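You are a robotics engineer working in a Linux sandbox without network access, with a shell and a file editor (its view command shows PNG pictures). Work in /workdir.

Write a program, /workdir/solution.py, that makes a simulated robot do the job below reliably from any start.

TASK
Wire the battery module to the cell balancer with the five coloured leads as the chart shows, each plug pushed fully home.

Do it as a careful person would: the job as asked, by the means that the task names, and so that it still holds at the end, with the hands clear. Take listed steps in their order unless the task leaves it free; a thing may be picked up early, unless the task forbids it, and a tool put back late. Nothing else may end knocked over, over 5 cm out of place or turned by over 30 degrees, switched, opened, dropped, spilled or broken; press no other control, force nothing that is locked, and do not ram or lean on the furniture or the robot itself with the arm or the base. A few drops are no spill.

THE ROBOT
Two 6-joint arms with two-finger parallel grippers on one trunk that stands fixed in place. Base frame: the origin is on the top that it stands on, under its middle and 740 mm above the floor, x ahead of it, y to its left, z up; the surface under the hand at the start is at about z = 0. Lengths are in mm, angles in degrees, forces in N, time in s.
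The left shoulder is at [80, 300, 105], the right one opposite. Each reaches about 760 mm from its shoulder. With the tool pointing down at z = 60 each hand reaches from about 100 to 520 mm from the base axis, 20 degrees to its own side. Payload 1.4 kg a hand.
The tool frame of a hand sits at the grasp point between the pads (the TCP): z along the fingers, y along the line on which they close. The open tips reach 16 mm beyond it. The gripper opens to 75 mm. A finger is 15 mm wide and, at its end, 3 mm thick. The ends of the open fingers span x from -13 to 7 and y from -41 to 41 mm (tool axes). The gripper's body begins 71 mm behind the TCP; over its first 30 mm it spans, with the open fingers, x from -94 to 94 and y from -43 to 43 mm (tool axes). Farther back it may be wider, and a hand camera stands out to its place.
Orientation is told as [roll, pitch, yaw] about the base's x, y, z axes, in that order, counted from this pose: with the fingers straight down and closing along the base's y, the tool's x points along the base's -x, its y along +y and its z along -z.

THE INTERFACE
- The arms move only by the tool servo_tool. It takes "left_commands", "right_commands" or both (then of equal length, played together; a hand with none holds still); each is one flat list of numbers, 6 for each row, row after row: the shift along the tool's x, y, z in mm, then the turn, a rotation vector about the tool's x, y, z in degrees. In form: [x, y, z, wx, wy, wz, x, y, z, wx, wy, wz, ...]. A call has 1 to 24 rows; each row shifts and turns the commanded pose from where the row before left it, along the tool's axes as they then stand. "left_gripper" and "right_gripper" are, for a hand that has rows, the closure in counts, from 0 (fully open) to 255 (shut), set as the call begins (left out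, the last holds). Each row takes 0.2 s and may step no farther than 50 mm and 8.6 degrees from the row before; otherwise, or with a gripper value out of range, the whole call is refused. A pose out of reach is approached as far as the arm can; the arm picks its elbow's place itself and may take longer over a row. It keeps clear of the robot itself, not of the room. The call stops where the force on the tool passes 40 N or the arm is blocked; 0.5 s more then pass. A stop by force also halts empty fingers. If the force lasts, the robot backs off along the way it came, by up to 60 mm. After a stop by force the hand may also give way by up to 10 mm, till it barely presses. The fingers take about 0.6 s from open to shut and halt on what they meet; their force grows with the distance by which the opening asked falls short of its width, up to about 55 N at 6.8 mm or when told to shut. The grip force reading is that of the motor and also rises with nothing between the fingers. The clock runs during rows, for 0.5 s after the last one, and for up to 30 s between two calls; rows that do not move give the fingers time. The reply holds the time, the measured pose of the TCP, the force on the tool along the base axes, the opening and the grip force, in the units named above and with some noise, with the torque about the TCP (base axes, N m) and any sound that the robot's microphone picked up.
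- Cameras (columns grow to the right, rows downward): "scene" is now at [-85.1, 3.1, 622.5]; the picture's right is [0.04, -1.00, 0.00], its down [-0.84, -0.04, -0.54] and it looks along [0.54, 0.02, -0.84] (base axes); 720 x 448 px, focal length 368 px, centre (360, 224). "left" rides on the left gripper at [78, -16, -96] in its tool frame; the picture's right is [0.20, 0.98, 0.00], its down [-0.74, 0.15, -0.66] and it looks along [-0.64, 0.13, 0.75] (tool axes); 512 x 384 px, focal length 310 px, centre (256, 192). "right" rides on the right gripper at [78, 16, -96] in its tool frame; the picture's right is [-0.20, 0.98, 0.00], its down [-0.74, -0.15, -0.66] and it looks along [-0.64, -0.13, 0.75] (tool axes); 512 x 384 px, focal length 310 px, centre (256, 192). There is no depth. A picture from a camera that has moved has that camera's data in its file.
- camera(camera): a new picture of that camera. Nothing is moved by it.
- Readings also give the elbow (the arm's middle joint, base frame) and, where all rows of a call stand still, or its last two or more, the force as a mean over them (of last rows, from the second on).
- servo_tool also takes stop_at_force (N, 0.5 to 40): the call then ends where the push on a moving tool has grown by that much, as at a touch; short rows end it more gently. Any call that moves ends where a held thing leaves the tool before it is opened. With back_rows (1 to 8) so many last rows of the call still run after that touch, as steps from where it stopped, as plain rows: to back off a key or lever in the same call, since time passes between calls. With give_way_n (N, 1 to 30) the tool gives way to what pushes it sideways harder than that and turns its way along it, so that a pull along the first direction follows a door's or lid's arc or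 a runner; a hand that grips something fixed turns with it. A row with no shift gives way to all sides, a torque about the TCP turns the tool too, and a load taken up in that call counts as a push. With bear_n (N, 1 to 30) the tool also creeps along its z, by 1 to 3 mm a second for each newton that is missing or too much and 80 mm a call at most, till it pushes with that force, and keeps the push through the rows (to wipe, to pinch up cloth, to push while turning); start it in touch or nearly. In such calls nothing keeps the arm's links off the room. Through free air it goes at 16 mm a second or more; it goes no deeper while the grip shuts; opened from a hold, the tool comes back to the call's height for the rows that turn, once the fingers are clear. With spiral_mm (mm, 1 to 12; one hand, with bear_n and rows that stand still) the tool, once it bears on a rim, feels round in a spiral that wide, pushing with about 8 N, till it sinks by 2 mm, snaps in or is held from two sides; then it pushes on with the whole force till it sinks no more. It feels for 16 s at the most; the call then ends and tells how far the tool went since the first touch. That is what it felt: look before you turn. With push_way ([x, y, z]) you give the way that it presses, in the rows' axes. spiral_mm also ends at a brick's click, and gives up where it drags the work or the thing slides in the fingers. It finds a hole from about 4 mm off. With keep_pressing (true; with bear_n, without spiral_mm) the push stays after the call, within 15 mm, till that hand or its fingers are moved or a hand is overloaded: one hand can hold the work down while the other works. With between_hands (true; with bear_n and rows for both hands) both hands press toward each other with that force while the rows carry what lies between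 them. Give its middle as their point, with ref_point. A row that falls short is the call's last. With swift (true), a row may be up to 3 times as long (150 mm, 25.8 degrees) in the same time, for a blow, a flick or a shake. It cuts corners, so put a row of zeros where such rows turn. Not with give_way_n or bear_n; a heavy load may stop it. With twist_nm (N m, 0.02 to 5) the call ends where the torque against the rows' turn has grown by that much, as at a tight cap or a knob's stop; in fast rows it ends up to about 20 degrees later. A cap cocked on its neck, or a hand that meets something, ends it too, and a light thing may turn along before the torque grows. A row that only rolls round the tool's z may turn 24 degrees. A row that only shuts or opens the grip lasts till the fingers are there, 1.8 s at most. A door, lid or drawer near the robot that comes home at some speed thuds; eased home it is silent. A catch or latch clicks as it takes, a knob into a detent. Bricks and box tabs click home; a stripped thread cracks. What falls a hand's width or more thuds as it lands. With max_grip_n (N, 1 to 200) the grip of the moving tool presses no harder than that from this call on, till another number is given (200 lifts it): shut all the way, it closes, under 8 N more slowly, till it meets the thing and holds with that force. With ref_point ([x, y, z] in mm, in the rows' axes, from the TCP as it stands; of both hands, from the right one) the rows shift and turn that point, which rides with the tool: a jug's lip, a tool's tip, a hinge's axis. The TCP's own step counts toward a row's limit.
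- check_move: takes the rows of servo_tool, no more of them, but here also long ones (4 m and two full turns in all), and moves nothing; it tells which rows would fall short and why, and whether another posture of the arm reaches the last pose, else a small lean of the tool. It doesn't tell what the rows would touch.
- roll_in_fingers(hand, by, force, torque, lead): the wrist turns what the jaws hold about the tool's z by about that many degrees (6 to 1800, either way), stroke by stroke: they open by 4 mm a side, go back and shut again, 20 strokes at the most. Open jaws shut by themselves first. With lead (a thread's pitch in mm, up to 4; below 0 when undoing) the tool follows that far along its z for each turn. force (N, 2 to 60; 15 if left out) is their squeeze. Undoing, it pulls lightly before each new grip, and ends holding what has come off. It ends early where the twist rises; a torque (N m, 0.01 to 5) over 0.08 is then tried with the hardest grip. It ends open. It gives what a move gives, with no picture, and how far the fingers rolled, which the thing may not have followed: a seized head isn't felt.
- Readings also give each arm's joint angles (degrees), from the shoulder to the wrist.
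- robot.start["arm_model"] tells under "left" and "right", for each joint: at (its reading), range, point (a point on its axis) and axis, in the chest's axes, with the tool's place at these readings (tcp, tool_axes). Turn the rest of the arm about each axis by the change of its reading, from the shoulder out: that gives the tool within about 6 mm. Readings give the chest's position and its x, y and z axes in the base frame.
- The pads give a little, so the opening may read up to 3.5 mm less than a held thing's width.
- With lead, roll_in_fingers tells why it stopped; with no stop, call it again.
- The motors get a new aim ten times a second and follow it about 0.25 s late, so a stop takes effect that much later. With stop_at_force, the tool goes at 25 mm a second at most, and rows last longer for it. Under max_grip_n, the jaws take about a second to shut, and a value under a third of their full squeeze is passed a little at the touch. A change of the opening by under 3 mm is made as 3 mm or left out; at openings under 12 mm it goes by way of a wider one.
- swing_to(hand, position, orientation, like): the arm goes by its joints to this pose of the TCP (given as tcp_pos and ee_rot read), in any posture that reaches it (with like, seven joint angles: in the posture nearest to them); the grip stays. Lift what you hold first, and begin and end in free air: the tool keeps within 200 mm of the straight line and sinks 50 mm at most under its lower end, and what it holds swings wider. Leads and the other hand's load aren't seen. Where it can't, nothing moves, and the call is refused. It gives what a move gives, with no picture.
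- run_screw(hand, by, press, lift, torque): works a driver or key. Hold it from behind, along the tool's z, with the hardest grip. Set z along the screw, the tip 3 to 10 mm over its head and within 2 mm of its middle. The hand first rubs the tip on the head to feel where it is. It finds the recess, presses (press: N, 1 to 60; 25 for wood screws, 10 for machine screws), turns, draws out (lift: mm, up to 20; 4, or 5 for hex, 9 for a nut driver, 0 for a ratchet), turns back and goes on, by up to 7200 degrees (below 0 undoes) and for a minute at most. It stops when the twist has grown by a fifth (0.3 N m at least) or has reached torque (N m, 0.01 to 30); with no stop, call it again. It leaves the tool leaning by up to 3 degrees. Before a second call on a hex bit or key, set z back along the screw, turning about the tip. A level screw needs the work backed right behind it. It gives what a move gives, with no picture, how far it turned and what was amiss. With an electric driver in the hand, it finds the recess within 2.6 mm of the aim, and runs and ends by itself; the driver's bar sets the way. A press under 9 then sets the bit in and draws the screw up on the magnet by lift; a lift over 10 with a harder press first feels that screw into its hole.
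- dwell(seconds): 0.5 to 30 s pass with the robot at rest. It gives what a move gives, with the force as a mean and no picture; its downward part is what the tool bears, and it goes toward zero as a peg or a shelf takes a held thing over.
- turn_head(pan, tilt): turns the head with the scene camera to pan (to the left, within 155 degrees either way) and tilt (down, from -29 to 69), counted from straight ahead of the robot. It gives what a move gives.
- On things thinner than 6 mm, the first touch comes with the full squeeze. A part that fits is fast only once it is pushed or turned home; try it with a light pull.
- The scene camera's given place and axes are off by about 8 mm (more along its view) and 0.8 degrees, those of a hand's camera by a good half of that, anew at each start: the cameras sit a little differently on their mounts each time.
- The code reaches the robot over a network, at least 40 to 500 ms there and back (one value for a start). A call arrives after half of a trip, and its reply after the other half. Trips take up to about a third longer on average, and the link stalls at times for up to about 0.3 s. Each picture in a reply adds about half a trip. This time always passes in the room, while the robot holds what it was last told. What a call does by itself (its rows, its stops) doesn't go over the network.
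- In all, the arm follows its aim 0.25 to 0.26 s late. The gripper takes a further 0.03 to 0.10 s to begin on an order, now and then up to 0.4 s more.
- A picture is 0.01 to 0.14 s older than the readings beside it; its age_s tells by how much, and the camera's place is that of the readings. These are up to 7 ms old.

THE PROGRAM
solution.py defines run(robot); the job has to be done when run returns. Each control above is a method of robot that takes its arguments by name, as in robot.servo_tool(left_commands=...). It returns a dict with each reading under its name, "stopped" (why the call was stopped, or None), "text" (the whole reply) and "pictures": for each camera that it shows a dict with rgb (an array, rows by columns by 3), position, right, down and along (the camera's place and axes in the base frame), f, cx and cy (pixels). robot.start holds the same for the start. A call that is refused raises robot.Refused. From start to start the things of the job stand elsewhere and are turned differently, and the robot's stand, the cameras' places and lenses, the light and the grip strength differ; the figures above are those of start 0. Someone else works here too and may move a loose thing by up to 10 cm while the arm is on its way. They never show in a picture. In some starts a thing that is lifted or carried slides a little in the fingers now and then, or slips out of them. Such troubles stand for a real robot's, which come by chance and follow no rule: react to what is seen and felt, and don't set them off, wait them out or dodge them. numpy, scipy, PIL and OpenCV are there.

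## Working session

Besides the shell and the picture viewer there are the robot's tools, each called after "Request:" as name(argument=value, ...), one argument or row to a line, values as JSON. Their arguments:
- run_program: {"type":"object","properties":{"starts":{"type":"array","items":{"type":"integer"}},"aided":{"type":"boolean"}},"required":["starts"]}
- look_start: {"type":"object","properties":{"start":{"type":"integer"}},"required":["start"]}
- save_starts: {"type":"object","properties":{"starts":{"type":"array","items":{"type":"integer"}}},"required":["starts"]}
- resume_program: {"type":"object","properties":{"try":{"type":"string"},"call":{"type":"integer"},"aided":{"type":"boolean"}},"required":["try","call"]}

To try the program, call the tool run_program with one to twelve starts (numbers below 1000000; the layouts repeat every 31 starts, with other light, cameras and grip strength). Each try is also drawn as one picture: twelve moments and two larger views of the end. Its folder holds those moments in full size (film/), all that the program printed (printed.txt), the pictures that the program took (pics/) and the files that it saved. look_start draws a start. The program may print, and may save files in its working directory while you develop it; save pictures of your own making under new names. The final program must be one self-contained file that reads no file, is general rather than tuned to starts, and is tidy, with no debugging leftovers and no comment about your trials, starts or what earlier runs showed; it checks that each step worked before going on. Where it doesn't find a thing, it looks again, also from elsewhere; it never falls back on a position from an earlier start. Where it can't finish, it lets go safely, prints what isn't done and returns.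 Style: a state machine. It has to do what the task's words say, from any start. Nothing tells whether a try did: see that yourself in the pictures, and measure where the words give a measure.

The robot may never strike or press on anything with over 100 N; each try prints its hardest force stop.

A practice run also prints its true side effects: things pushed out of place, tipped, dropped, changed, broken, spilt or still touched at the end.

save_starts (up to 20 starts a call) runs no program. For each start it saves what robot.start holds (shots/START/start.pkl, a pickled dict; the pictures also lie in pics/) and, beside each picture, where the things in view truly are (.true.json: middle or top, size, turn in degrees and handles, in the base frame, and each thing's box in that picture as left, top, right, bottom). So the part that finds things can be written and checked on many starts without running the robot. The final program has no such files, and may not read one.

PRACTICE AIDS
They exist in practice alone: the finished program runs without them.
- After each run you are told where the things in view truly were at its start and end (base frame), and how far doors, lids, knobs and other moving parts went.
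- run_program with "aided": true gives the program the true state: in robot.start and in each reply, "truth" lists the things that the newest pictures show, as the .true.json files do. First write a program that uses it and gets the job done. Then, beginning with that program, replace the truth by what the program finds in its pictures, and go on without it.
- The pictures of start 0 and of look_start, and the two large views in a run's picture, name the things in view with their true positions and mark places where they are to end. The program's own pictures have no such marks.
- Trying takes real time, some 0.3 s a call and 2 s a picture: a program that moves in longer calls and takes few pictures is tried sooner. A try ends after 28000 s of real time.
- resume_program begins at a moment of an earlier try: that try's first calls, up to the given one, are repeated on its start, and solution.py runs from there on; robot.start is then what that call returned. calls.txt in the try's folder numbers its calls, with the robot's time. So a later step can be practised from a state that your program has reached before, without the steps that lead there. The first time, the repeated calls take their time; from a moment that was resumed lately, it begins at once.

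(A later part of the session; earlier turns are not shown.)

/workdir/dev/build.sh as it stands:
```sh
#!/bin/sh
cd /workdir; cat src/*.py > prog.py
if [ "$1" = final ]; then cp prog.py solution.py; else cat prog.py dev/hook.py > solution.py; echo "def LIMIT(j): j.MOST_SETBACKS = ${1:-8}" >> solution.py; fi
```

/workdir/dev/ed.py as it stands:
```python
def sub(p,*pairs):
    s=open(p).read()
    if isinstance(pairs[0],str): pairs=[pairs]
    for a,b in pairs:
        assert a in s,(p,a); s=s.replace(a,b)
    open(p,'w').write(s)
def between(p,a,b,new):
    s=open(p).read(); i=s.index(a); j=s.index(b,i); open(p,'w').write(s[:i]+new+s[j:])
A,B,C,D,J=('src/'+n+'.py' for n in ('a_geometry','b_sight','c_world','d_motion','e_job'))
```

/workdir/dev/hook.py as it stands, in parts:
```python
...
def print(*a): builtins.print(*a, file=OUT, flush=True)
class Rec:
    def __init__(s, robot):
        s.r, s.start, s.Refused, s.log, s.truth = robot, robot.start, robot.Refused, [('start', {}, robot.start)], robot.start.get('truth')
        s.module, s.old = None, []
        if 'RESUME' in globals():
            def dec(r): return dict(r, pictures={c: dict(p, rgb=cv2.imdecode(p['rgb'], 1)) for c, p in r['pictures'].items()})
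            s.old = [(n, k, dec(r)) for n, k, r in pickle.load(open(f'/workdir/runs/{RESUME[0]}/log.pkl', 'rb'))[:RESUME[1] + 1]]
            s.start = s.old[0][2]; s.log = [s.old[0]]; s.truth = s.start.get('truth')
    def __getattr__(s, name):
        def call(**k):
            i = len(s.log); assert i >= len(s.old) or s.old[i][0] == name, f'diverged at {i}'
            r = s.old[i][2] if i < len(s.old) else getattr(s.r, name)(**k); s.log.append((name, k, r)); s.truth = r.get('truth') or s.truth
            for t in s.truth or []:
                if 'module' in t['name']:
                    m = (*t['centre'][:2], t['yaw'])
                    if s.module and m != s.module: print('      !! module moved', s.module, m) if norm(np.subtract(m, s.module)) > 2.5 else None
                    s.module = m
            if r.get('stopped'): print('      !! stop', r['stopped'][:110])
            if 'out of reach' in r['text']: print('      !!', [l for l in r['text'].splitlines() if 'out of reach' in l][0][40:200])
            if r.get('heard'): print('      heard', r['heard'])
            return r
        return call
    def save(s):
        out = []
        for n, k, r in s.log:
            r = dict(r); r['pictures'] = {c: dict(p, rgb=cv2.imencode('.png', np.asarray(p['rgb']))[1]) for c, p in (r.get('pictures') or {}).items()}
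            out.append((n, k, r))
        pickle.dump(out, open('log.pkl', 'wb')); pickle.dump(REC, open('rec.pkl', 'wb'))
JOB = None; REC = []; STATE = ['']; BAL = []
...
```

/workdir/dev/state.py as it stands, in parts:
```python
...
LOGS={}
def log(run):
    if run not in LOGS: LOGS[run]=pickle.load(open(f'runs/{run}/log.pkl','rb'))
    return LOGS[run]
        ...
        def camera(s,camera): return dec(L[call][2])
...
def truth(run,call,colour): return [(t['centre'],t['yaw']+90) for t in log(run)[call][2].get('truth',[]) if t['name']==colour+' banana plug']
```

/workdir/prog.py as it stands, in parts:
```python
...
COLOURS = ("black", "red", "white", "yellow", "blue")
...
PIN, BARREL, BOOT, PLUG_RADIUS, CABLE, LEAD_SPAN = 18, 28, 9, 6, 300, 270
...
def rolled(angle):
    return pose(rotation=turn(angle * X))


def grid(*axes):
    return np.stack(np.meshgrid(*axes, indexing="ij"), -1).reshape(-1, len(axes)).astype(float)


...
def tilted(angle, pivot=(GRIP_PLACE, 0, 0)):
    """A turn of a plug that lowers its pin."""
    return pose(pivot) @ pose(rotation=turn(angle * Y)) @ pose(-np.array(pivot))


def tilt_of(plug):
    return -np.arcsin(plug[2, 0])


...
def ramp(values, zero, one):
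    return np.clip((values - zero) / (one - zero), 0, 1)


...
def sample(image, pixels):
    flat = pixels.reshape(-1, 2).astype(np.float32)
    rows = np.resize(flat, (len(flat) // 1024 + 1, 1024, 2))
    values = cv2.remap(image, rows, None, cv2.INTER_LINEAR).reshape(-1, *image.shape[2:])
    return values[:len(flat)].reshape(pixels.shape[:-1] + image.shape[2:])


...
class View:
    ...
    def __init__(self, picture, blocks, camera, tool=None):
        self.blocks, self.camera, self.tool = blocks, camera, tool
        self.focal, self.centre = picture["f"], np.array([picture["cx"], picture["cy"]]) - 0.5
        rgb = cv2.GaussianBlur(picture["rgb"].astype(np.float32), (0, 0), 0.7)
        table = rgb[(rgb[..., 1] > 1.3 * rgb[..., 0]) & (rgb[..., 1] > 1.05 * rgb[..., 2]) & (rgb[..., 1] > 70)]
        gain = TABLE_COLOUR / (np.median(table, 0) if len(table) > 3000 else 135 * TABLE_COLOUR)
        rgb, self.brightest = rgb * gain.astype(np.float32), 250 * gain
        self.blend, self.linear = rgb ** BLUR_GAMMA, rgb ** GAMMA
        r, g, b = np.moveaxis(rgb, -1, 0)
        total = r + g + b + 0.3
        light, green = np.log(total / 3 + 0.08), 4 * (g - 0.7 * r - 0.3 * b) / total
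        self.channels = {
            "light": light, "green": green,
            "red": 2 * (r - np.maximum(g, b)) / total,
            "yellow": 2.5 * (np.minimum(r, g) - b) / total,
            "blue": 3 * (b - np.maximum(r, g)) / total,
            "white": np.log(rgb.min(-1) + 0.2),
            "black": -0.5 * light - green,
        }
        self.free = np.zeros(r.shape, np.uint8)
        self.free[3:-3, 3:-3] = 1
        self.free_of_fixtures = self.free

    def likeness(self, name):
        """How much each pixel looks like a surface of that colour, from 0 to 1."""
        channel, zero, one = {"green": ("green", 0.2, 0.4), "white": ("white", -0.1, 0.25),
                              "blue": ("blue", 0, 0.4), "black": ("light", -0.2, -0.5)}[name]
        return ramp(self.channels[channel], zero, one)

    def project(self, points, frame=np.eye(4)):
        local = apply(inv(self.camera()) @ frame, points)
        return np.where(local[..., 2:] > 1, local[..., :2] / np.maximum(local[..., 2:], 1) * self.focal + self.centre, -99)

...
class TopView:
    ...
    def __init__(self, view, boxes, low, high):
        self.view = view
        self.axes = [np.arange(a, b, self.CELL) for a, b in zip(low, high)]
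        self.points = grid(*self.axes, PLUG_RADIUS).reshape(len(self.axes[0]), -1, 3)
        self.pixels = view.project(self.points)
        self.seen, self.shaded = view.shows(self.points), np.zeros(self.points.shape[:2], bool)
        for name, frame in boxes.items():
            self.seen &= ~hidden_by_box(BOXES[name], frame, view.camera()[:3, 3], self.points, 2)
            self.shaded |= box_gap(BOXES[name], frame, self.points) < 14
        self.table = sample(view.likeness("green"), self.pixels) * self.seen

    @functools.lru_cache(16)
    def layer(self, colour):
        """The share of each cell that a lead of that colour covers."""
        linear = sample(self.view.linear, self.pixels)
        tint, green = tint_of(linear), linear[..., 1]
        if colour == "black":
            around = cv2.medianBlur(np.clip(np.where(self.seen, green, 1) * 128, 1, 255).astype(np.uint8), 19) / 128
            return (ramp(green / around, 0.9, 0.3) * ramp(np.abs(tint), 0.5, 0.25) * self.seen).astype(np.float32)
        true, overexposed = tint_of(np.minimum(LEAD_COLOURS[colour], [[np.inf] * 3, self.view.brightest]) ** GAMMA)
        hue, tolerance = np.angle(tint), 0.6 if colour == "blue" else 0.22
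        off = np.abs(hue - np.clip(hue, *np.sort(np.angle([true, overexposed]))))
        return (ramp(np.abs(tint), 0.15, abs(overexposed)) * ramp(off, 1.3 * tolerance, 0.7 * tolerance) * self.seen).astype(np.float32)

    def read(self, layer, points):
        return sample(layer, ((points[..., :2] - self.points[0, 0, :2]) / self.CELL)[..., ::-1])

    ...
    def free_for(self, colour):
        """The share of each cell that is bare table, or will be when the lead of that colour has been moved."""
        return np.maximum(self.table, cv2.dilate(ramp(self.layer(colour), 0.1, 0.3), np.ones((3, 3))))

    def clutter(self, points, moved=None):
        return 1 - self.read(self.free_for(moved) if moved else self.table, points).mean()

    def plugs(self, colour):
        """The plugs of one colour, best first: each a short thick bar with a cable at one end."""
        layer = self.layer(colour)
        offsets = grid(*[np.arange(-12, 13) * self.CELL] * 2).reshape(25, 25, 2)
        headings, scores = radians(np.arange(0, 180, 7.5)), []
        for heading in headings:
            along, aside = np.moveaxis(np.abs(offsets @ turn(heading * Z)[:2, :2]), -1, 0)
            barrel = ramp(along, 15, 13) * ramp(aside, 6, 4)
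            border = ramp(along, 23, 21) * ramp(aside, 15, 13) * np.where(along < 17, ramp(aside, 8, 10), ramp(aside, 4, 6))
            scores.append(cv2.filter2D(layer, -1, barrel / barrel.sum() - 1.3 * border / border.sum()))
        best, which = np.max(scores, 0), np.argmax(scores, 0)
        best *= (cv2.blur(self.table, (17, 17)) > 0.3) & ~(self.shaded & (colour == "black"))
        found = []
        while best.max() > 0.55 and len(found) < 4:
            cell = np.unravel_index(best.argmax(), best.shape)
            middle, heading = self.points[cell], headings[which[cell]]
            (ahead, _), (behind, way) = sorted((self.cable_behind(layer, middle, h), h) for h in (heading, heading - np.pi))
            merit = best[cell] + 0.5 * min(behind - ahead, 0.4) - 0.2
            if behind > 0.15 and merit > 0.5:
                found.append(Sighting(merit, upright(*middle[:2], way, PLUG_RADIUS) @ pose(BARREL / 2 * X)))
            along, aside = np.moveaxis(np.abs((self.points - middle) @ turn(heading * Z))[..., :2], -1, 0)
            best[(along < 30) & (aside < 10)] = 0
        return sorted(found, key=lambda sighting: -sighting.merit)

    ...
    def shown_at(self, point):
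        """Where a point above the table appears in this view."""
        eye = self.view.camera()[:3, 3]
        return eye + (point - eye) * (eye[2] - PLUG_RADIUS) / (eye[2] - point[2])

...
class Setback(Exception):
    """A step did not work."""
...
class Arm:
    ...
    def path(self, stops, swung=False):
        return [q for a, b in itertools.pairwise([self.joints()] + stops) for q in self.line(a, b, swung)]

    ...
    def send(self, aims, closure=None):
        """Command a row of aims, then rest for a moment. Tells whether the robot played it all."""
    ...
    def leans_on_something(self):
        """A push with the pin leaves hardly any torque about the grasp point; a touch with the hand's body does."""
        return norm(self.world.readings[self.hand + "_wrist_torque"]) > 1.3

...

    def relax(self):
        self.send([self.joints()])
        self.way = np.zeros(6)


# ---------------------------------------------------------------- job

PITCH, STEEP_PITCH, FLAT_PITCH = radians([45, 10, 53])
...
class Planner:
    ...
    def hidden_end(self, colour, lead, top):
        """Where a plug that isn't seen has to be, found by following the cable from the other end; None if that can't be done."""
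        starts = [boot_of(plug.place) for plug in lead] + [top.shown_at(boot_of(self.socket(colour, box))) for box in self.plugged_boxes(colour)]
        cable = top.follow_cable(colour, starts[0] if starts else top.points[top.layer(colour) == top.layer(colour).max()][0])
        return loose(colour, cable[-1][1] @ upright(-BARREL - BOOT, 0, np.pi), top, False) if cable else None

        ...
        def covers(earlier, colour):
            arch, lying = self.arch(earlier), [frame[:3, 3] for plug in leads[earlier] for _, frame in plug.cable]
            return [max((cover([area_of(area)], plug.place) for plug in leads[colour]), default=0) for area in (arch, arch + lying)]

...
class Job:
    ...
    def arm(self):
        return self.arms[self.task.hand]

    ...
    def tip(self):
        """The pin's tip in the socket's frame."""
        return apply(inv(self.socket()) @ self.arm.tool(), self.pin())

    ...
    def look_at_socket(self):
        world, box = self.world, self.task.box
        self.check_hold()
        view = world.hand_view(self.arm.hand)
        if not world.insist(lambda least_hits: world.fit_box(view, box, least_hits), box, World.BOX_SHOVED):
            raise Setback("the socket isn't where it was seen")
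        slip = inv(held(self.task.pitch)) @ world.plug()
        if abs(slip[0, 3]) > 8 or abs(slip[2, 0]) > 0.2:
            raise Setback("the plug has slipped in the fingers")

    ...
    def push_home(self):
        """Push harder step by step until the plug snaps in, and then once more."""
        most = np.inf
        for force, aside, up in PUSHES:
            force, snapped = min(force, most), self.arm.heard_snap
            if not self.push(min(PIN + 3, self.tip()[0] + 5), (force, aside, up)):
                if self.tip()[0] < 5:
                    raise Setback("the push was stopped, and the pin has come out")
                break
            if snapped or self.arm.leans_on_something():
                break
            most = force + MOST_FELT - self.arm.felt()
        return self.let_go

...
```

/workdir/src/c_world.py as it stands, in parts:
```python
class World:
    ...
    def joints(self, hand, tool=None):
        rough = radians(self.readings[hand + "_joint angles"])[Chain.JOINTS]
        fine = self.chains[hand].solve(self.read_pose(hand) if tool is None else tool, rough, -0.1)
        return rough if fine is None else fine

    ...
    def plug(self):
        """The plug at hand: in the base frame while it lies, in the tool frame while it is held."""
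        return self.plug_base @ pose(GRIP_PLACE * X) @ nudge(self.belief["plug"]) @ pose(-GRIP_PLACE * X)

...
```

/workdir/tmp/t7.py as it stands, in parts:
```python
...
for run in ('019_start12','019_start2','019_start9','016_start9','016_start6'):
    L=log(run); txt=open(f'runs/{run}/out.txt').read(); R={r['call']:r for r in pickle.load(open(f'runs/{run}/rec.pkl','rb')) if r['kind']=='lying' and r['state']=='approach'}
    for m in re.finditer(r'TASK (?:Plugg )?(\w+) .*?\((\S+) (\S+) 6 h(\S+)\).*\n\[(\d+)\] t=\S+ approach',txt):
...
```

```bash
cd /workdir && cat > tmp/e1.py <<'E'
import sys; sys.path.insert(0,'dev')
from ed import *
sub(C,('''        guesses = [(self.plug() @ tilted(angle), max(hits + 0.12, 0.87 if angle > 0 else 0.7)) for angle in radians([0, 10, -10, 20, -20, -30])]
''','''        guesses = []
        for angle in radians([0, 10, -10, 20, -20, -30]):
            fits_by_chance = angle > 0 or (angle < 0 and self.plug_colour == "black")
            guesses.append((self.plug() @ tilted(angle), max(hits + 0.12, 0.87 if fits_by_chance else 0.7)))
'''))
sub(B,('''        self.table = sample(view.likeness("green"), self.pixels) * self.seen

    @functools.lru_cache(16)
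    def layer(self, colour):
        """The share of each cell that a lead of that colour covers."""
        linear = sample(self.view.linear, self.pixels)
''','''        self.table = sample(view.likeness("green"), self.pixels) * self.seen
        self.layers = {colour: self.covered_by(colour, sample(view.linear, self.pixels)) for colour in COLOURS}
        self.bare_but_for = {colour: np.maximum(self.table, cv2.dilate(ramp(layer, 0.1, 0.3), np.ones((3, 3))))
                             for colour, layer in self.layers.items()}

    def covered_by(self, colour, linear):
        """The share of each cell that a lead of that colour covers."""
'''),
('''    @functools.lru_cache(16)
    def free_for(self, colour):
        """The share of each cell that is bare table, or will be when the lead of that colour has been moved."""
        return np.maximum(self.table, cv2.dilate(ramp(self.layer(colour), 0.1, 0.3), np.ones((3, 3))))

''',''),
('self.free_for(moved) if moved else self.table','self.bare_but_for.get(moved, self.table)'),
('self.layer(colour)','self.layers[colour]'),
('''        self.view = view
        self.axes = [np.arange(a, b, self.CELL) for a, b in zip(low, high)]
        self.points = grid(*self.axes, PLUG_RADIUS).reshape(len(self.axes[0]), -1, 3)
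        self.pixels = view.project(self.points)
''','''        self.eye, self.brightest = view.camera()[:3, 3], view.brightest
        axes = [np.arange(a, b, self.CELL) for a, b in zip(low, high)]
        self.points = grid(*axes, PLUG_RADIUS).reshape(len(axes[0]), -1, 3)
        pixels = view.project(self.points)
'''),('self.pixels','pixels'),('frame, view.camera()[:3, 3], self.points, 2)','frame, self.eye, self.points, 2)'),('self.view.brightest','self.brightest'),
('''        eye = self.view.camera()[:3, 3]
        return eye + (point - eye) * (eye[2] - PLUG_RADIUS) / (eye[2] - point[2])''','''        return self.eye + (point - self.eye) * (self.eye[2] - PLUG_RADIUS) / (self.eye[2] - point[2])'''),
('''        headings, scores = radians(np.arange(0, 180, 7.5)), []''','''        headings, scores = radians(np.arange(0, 180, 7.5)), []'''))
sub(J,('top.layer(colour)','top.layers[colour]'),
('''        if abs(slip[0, 3]) > 8 or abs(slip[2, 0]) > 0.2:''','''        if abs(slip[0, 3]) > 8 or not radians(-8) < tilt_of(slip) < radians(14):'''),
('''            if snapped or self.arm.leans_on_something():
                break
''','''            if not (self.arm.heard_snap or -5 < (rolled(self.task.lean)[:3, :3].T @ self.tip())[2] < 9):
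                raise Setback("the pin has slid off the socket")
            if snapped or self.arm.leans_on_something():
                break
'''))
sub(D,('''    def relax(self):
        self.send([self.joints()])
        self.way = np.zeros(6)
''','''    def relax(self):
        """Take the load off the joints. If that moves them far, their aim was not where it was believed to be."""
        self.send([self.joints()])
        self.way = np.zeros(6)
        if np.abs(self.joints() - self.aim).max() > radians(3):
            self.aim = self.joints()
'''))
sub('dev/hook.py',('''s.log.append((name, k, r))''','''s.log.append((name, k, packed(r)))'''),
('''        out = []
        for n, k, r in s.log:
            r = dict(r); r['pictures'] = {c: dict(p, rgb=cv2.imencode('.png', np.asarray(p['rgb']))[1]) for c, p in (r.get('pictures') or {}).items()}
            out.append((n, k, r))
''','''        out = [(n, k, r if i else packed(r)) for i, (n, k, r) in enumerate(s.log)]
'''),('class Rec:','''def packed(r): return dict(r, pictures={c: dict(p, rgb=cv2.imencode('.png', np.asarray(p['rgb']))[1]) for c, p in (r.get('pictures') or {}).items()})
class Rec:'''))
E
python3 tmp/e1.py; sh dev/build.sh 12; grep -n 'top\.view\|\.axes\|top\.pixels' src/[bce]*.py
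cat > dev/draws.py <<'E'
# expected and true outcome of every drawing
import sys,re; sys.path.insert(0,'dev')
from state import *
num=lambda s:[tuple(map(float,m)) for m in re.findall(r'\((-?\d+) (-?\d+) -?\d+ h(-?\d+)\)',s)]
def wr(a): return (a+180)%360-180
def tr(run,c,col): return [(p[0]+9.5*np.cos(radians(h)),p[1]+9.5*np.sin(radians(h)),wr(h)) for p,h in truth(run,c,col) if p[2]<30]
f=lambda p:f'({p[0]:.0f},{p[1]:.0f},{p[2]:.0f})'
for pat in sys.argv[1:]:
  for d in sorted(glob.glob(f'runs/{pat}*/log.pkl')):
    run=d.split('/')[1]; T=open(f'runs/{run}/out.txt').read().splitlines(); sv=[(i,int(re.match(r'\[(\d+)',l)[1])+1) for i,l in enumerate(T) if l.endswith(' survey')]
    for i,l in enumerate(T):
        if 'TASK Drawi' not in l: continue
        a=max(c for k,c in sv if k<i); b=min((c for k,c in sv if k>i),default=None)
        if b is None or b>=len(log(run)): continue
        col=l.split()[3]; hold,goal=num(l); ex=num(T[i+1]); be,af=tr(run,a,col),tr(run,b,col)
        if not be or not af: continue
        near=min(be,key=lambda p:np.hypot(p[0]-hold[0],p[1]-hold[1])); dist=np.hypot(near[0]-hold[0],near[1]-hold[1])
        if len(af)==2==len(ex) and sum(np.hypot(*np.subtract(p,q)[:2]) for p,q in zip(ex,af))>sum(np.hypot(*np.subtract(p,q)[:2]) for p,q in zip(ex,af[::-1])): af=af[::-1]
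        g=T[i+1][T[i+1].index('[['):]; g=eval(g)
        print(run[2:].replace('_start',':'),col[:3],'swing' if dist<24 else f'tow{dist:.0f}',f(hold),'>',f(goal),'y' if g[0]!=g[1] else '-','was',*map(f,be),'| exp',*map(f,ex),'| got',*map(f,af))
    LOGS.clear()
E
python3 dev/draws.py 020 021 022 | sort -k3,3
```

```text
1:6 whi swing (228,-182,0) > (259,-195,-49) - was (238,-128,2) (244,-182,0) | exp (269,-207,-49) (240,-128,0) | got (272,-199,-16) (240,-129,-15)
2:36 whi tow102 (160,77,-50) > (215,172,-65) - was (240,-45,-54) (199,-17,-9) | exp (182,52,-105) (225,-33,-59) | got (192,15,-57) (242,36,-87)
0:9 blu tow105 (201,49,87) > (144,106,49) - was (298,88,19) (284,-142,86) | exp (239,80,-15) (258,-110,-62) | got (223,174,71) (306,-102,100)
2:48 whi tow110 (238,-218,15) > (91,-133,-20) - was (379,-164,-2) (345,-195,13) | exp (228,-166,-14) (277,-192,-17) | got (199,-178,-35) (315,-152,-21)
2:44 whi tow112 (144,-97,-2) > (144,103,-82) y was (258,-82,15) (249,-136,19) | exp (177,-1,-72) (223,-116,-53) | got (185,-3,-74) (183,-65,-63)
1:1 whi tow115 (156,-129,7) > (216,93,-61) - was (266,-94,25) (288,-167,16) | exp (218,-40,-89) (250,-94,-15) | got (263,-6,-68) (237,-98,-67)
2:31 whi tow119 (166,-16,-22) > (81,131,-45) y was (281,-45,-14) (281,-67,10) | exp (169,16,-52) (211,-5,-46) | got (193,82,-1) (249,-62,-36)
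2:48 whi tow122 (181,-58,-35) > (152,48,-55) - was (315,-152,-21) (199,-178,-35) | exp (234,-83,-58) (176,-143,-75) | got (230,-96,-60) (167,-121,-66)
1:23 whi tow129 (320,-318,172) > (250,-439,166) - was (406,-165,-95) (353,-194,-116) | exp (320,-289,65) (362,-236,61) | got (258,-301,-85) (351,-289,-74)
2:42 whi tow129 (182,-34,-3) > (162,44,-31) - was (307,-62,-7) (298,-132,-7) | exp (258,-43,-42) (295,-125,-21) | got (264,-39,-34) (257,-110,-37)
2:35 red tow134 (115,-134,29) > (235,-254,95) - was (202,3,34) (219,-48,36) | exp (204,-126,104) (196,-43,97) | got (214,-124,99) (181,-90,90)
1:23 whi tow142 (290,-440,175) > (277,-488,168) - was (351,-289,-74) (258,-301,-85) | exp (266,-323,93) (342,-319,69) | got (251,-338,-82) (344,-333,-71)
1:2 whi tow144 (206,-192,-34) > (85,-122,-44) y was (367,-163,-18) (345,-230,-18) | exp (250,-190,-23) (255,-153,-11) | got (226,-163,-21) (245,-128,-30)
2:38 blu tow144 (321,-261,-45) > (251,-382,2) - was (485,-244,-23) (457,-308,-23) | exp (385,-319,25) (418,-274,33) | got (390,-315,18) (376,-253,22)
1:1 red tow146 (222,-83,13) > (186,53,-37) - was (367,-67,12) (381,-136,12) | exp (270,-41,-48) (323,-119,-51) | got (308,-41,-27) (298,-134,-30)
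2:47 blu tow149 (337,-205,-41) > (267,-327,7) - was (520,-200,-38) (477,-255,-38) | exp (401,-263,25) (436,-225,31) | got (411,-270,6) (421,-211,7)
2:46 whi tow150 (205,-162,48) > (70,-125,27) - was (346,-111,25) (376,-175,25) | exp (221,-129,-1) (263,-162,-11) | got (218,-123,2) (258,-181,-1)
0:12 whi tow157 (240,-38,-15) > (170,83,-30) - was (367,-131,-32) (327,-187,-31) | exp (266,-34,-51) (264,-89,-61) | got (284,-23,-40) (241,-91,-52)
2:45 whi tow157 (164,-76,18) > (164,154,-46) y was (320,-91,-1) (324,-122,17) | exp (214,16,-70) (241,-31,-67) | got (239,23,-63) (198,-25,-65)
1:6 blu tow158 (311,-297,-59) > (241,-418,-15) - was (486,-291,-24) (458,-355,-24) | exp (392,-360,21) (400,-320,32) | got (398,-367,20) (388,-298,22)
1:8 yel tow160 (153,241,-51) > (109,77,13) y was (334,225,-34) (295,167,-34) | exp (227,163,36) (261,208,41) | got (250,141,34) (284,215,27)
1:21 whi tow164 (170,-200,57) > (115,-104,29) - was (334,-200,-1) (323,-269,-1) | exp (270,-179,-26) (243,-219,-42) | got (264,-177,-27) (246,-241,-31)
1:6 whi tow170 (174,-140,70) > (64,-140,67) y was (342,-115,4) (347,-185,4) | exp (235,-129,4) (243,-168,-9) | got (238,-128,2) (244,-182,0)
2:35 red tow171 (154,18,-80) > (69,-129,-35) - was (328,55,-6) (321,-15,-6) | exp (211,-43,31) (209,-11,40) | got (219,-48,36) (202,3,34)
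1:1 blu tow176 (250,-239,-105) > (180,-118,-115) - was (435,-288,-38) (392,-343,-38) | exp (283,-254,-53) (317,-236,-41) | got (290,-252,-51) (341,-209,-48)
1:8 blu tow176 (314,-306,93) > (314,-476,136) - was (483,-257,13) (498,-325,13) | exp (419,-317,56) (456,-345,43) | got (380,-323,62) (447,-360,57)
2:44 whi tow176 (204,-51,55) > (83,-121,74) y was (379,-60,-6) (372,-130,-6) | exp (245,-76,16) (264,-114,2) | got (258,-82,15) (249,-136,19)
1:2 blu tow178 (282,-283,-113) > (212,-405,-69) - was (470,-318,-32) (433,-377,-32) | exp (389,-373,4) (341,-323,32) | got (387,-372,10) (377,-316,7)
2:48 whi tow178 (134,54,-2) > (177,79,-19) - was (230,-96,-60) (167,-121,-66) | exp (214,-86,-63) (153,-94,-84) | got (226,-91,-80) (157,-99,-81)
2:44 blu tow179 (275,-142,33) > (169,-114,41) - was (431,-230,-35) (390,-287,-35) | exp (329,-183,-24) (314,-225,-37) | got (341,-161,-21) (313,-236,-26)
1:1 blu tow180 (203,-94,25) > (97,-122,52) - was (341,-209,-48) (290,-252,-51) | exp (264,-177,-18) (246,-227,-37) | got (282,-164,-18) (248,-219,-19)
0:9 red tow182 (212,144,71) > (152,-78,124) - was (396,144,-13) (381,76,-13) | exp (266,66,52) (286,41,42) | got (257,82,49) (300,39,45)
1:8 red tow183 (180,17,-59) > (95,-130,-22) - was (360,84,1) (362,14,1) | exp (234,-28,36) (224,1,45) | got (247,-25,35) (193,28,40)
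2:44 blu tow183 (261,-158,-124) > (166,-103,-117) - was (431,-230,-35) (390,-287,-35) | exp (306,-220,-40) (326,-184,-27) | got (390,-287,-35) (431,-230,-35)
0:9 blu tow209 (254,27,99) > (107,112,59) - was (271,-181,71) | exp (197,77,-21) (227,-90,-59) | got (298,88,19) (284,-142,86)
2:48 bla tow25 (265,56,-60) > (287,78,-45) - was (284,40,-57) | exp (298,67,-45) | got (310,65,-44)
1:1 blu tow33 (230,-123,30) > (217,-106,82) - was (257,-105,34) | exp (219,-90,82) | got (233,-85,66)
1:23 whi tow41 (362,-370,109) > (292,-410,45) - was (344,-333,-71) (251,-338,-82) | exp (331,-370,46) (254,-320,98) | got (305,-377,-123) (247,-335,-126)
2:35 blu tow41 (260,-187,22) > (224,-151,-34) - was (293,-162,31) (329,-222,31) | exp (257,-169,-19) (328,-229,30) | got (266,-146,7) (329,-228,3)
2:31 whi tow44 (188,9,-24) > (201,57,-82) - was (219,123,-16) (228,-7,-27) | exp (203,21,-77) (212,124,-15) | got (232,33,-41) (220,120,-36)
2:31 whi tow58 (140,99,-30) > (165,143,-50) y was (195,79,-23) (228,-7,-27) | exp (205,13,-56) (189,79,-23) | got (228,-7,-27) (219,123,-16)
2:36 whi tow60 (256,-32,-80) > (178,45,-70) - was (312,-126,-52) (196,-27,-58) | exp (242,-33,-50) (189,-24,-60) | got (240,-45,-54) (199,-17,-9)
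2:35 red tow61 (167,-148,73) > (211,-173,117) - was (182,-89,80) | exp (184,-125,105) | got (191,-113,101)
2:48 bla tow64 (262,35,5) > (227,70,-24) - was (311,127,7) (325,37,3) | exp (276,44,-25) (306,128,7) | got (285,51,-22) (311,123,-12)
1:1 blu tow66 (241,-162,23) > (198,-137,-14) - was (301,-133,23) | exp (243,-149,-11) | got (257,-105,34)
2:36 whi tow66 (214,42,28) > (193,-36,86) - was (280,41,-5) | exp (218,13,62) | got (210,16,85)
2:31 whi tow67 (190,-30,-22) > (177,18,-50) - was (193,82,-1) (249,-62,-36) | exp (202,-27,-59) (186,82,0) | got (228,-7,-27) (195,79,-23)
2:36 whi tow79 (168,-91,-17) > (168,109,-73) - was (315,-124,-39) (244,-113,-15) | exp (223,-23,-67) (220,-81,-62) | got (196,-27,-58) (312,-126,-52)
1:8 red tow81 (126,-17,32) > (139,-65,64) - was (193,28,40) (247,-25,35) | exp (165,3,59) (239,-23,38) | got (171,5,69) (243,-22,59)
```

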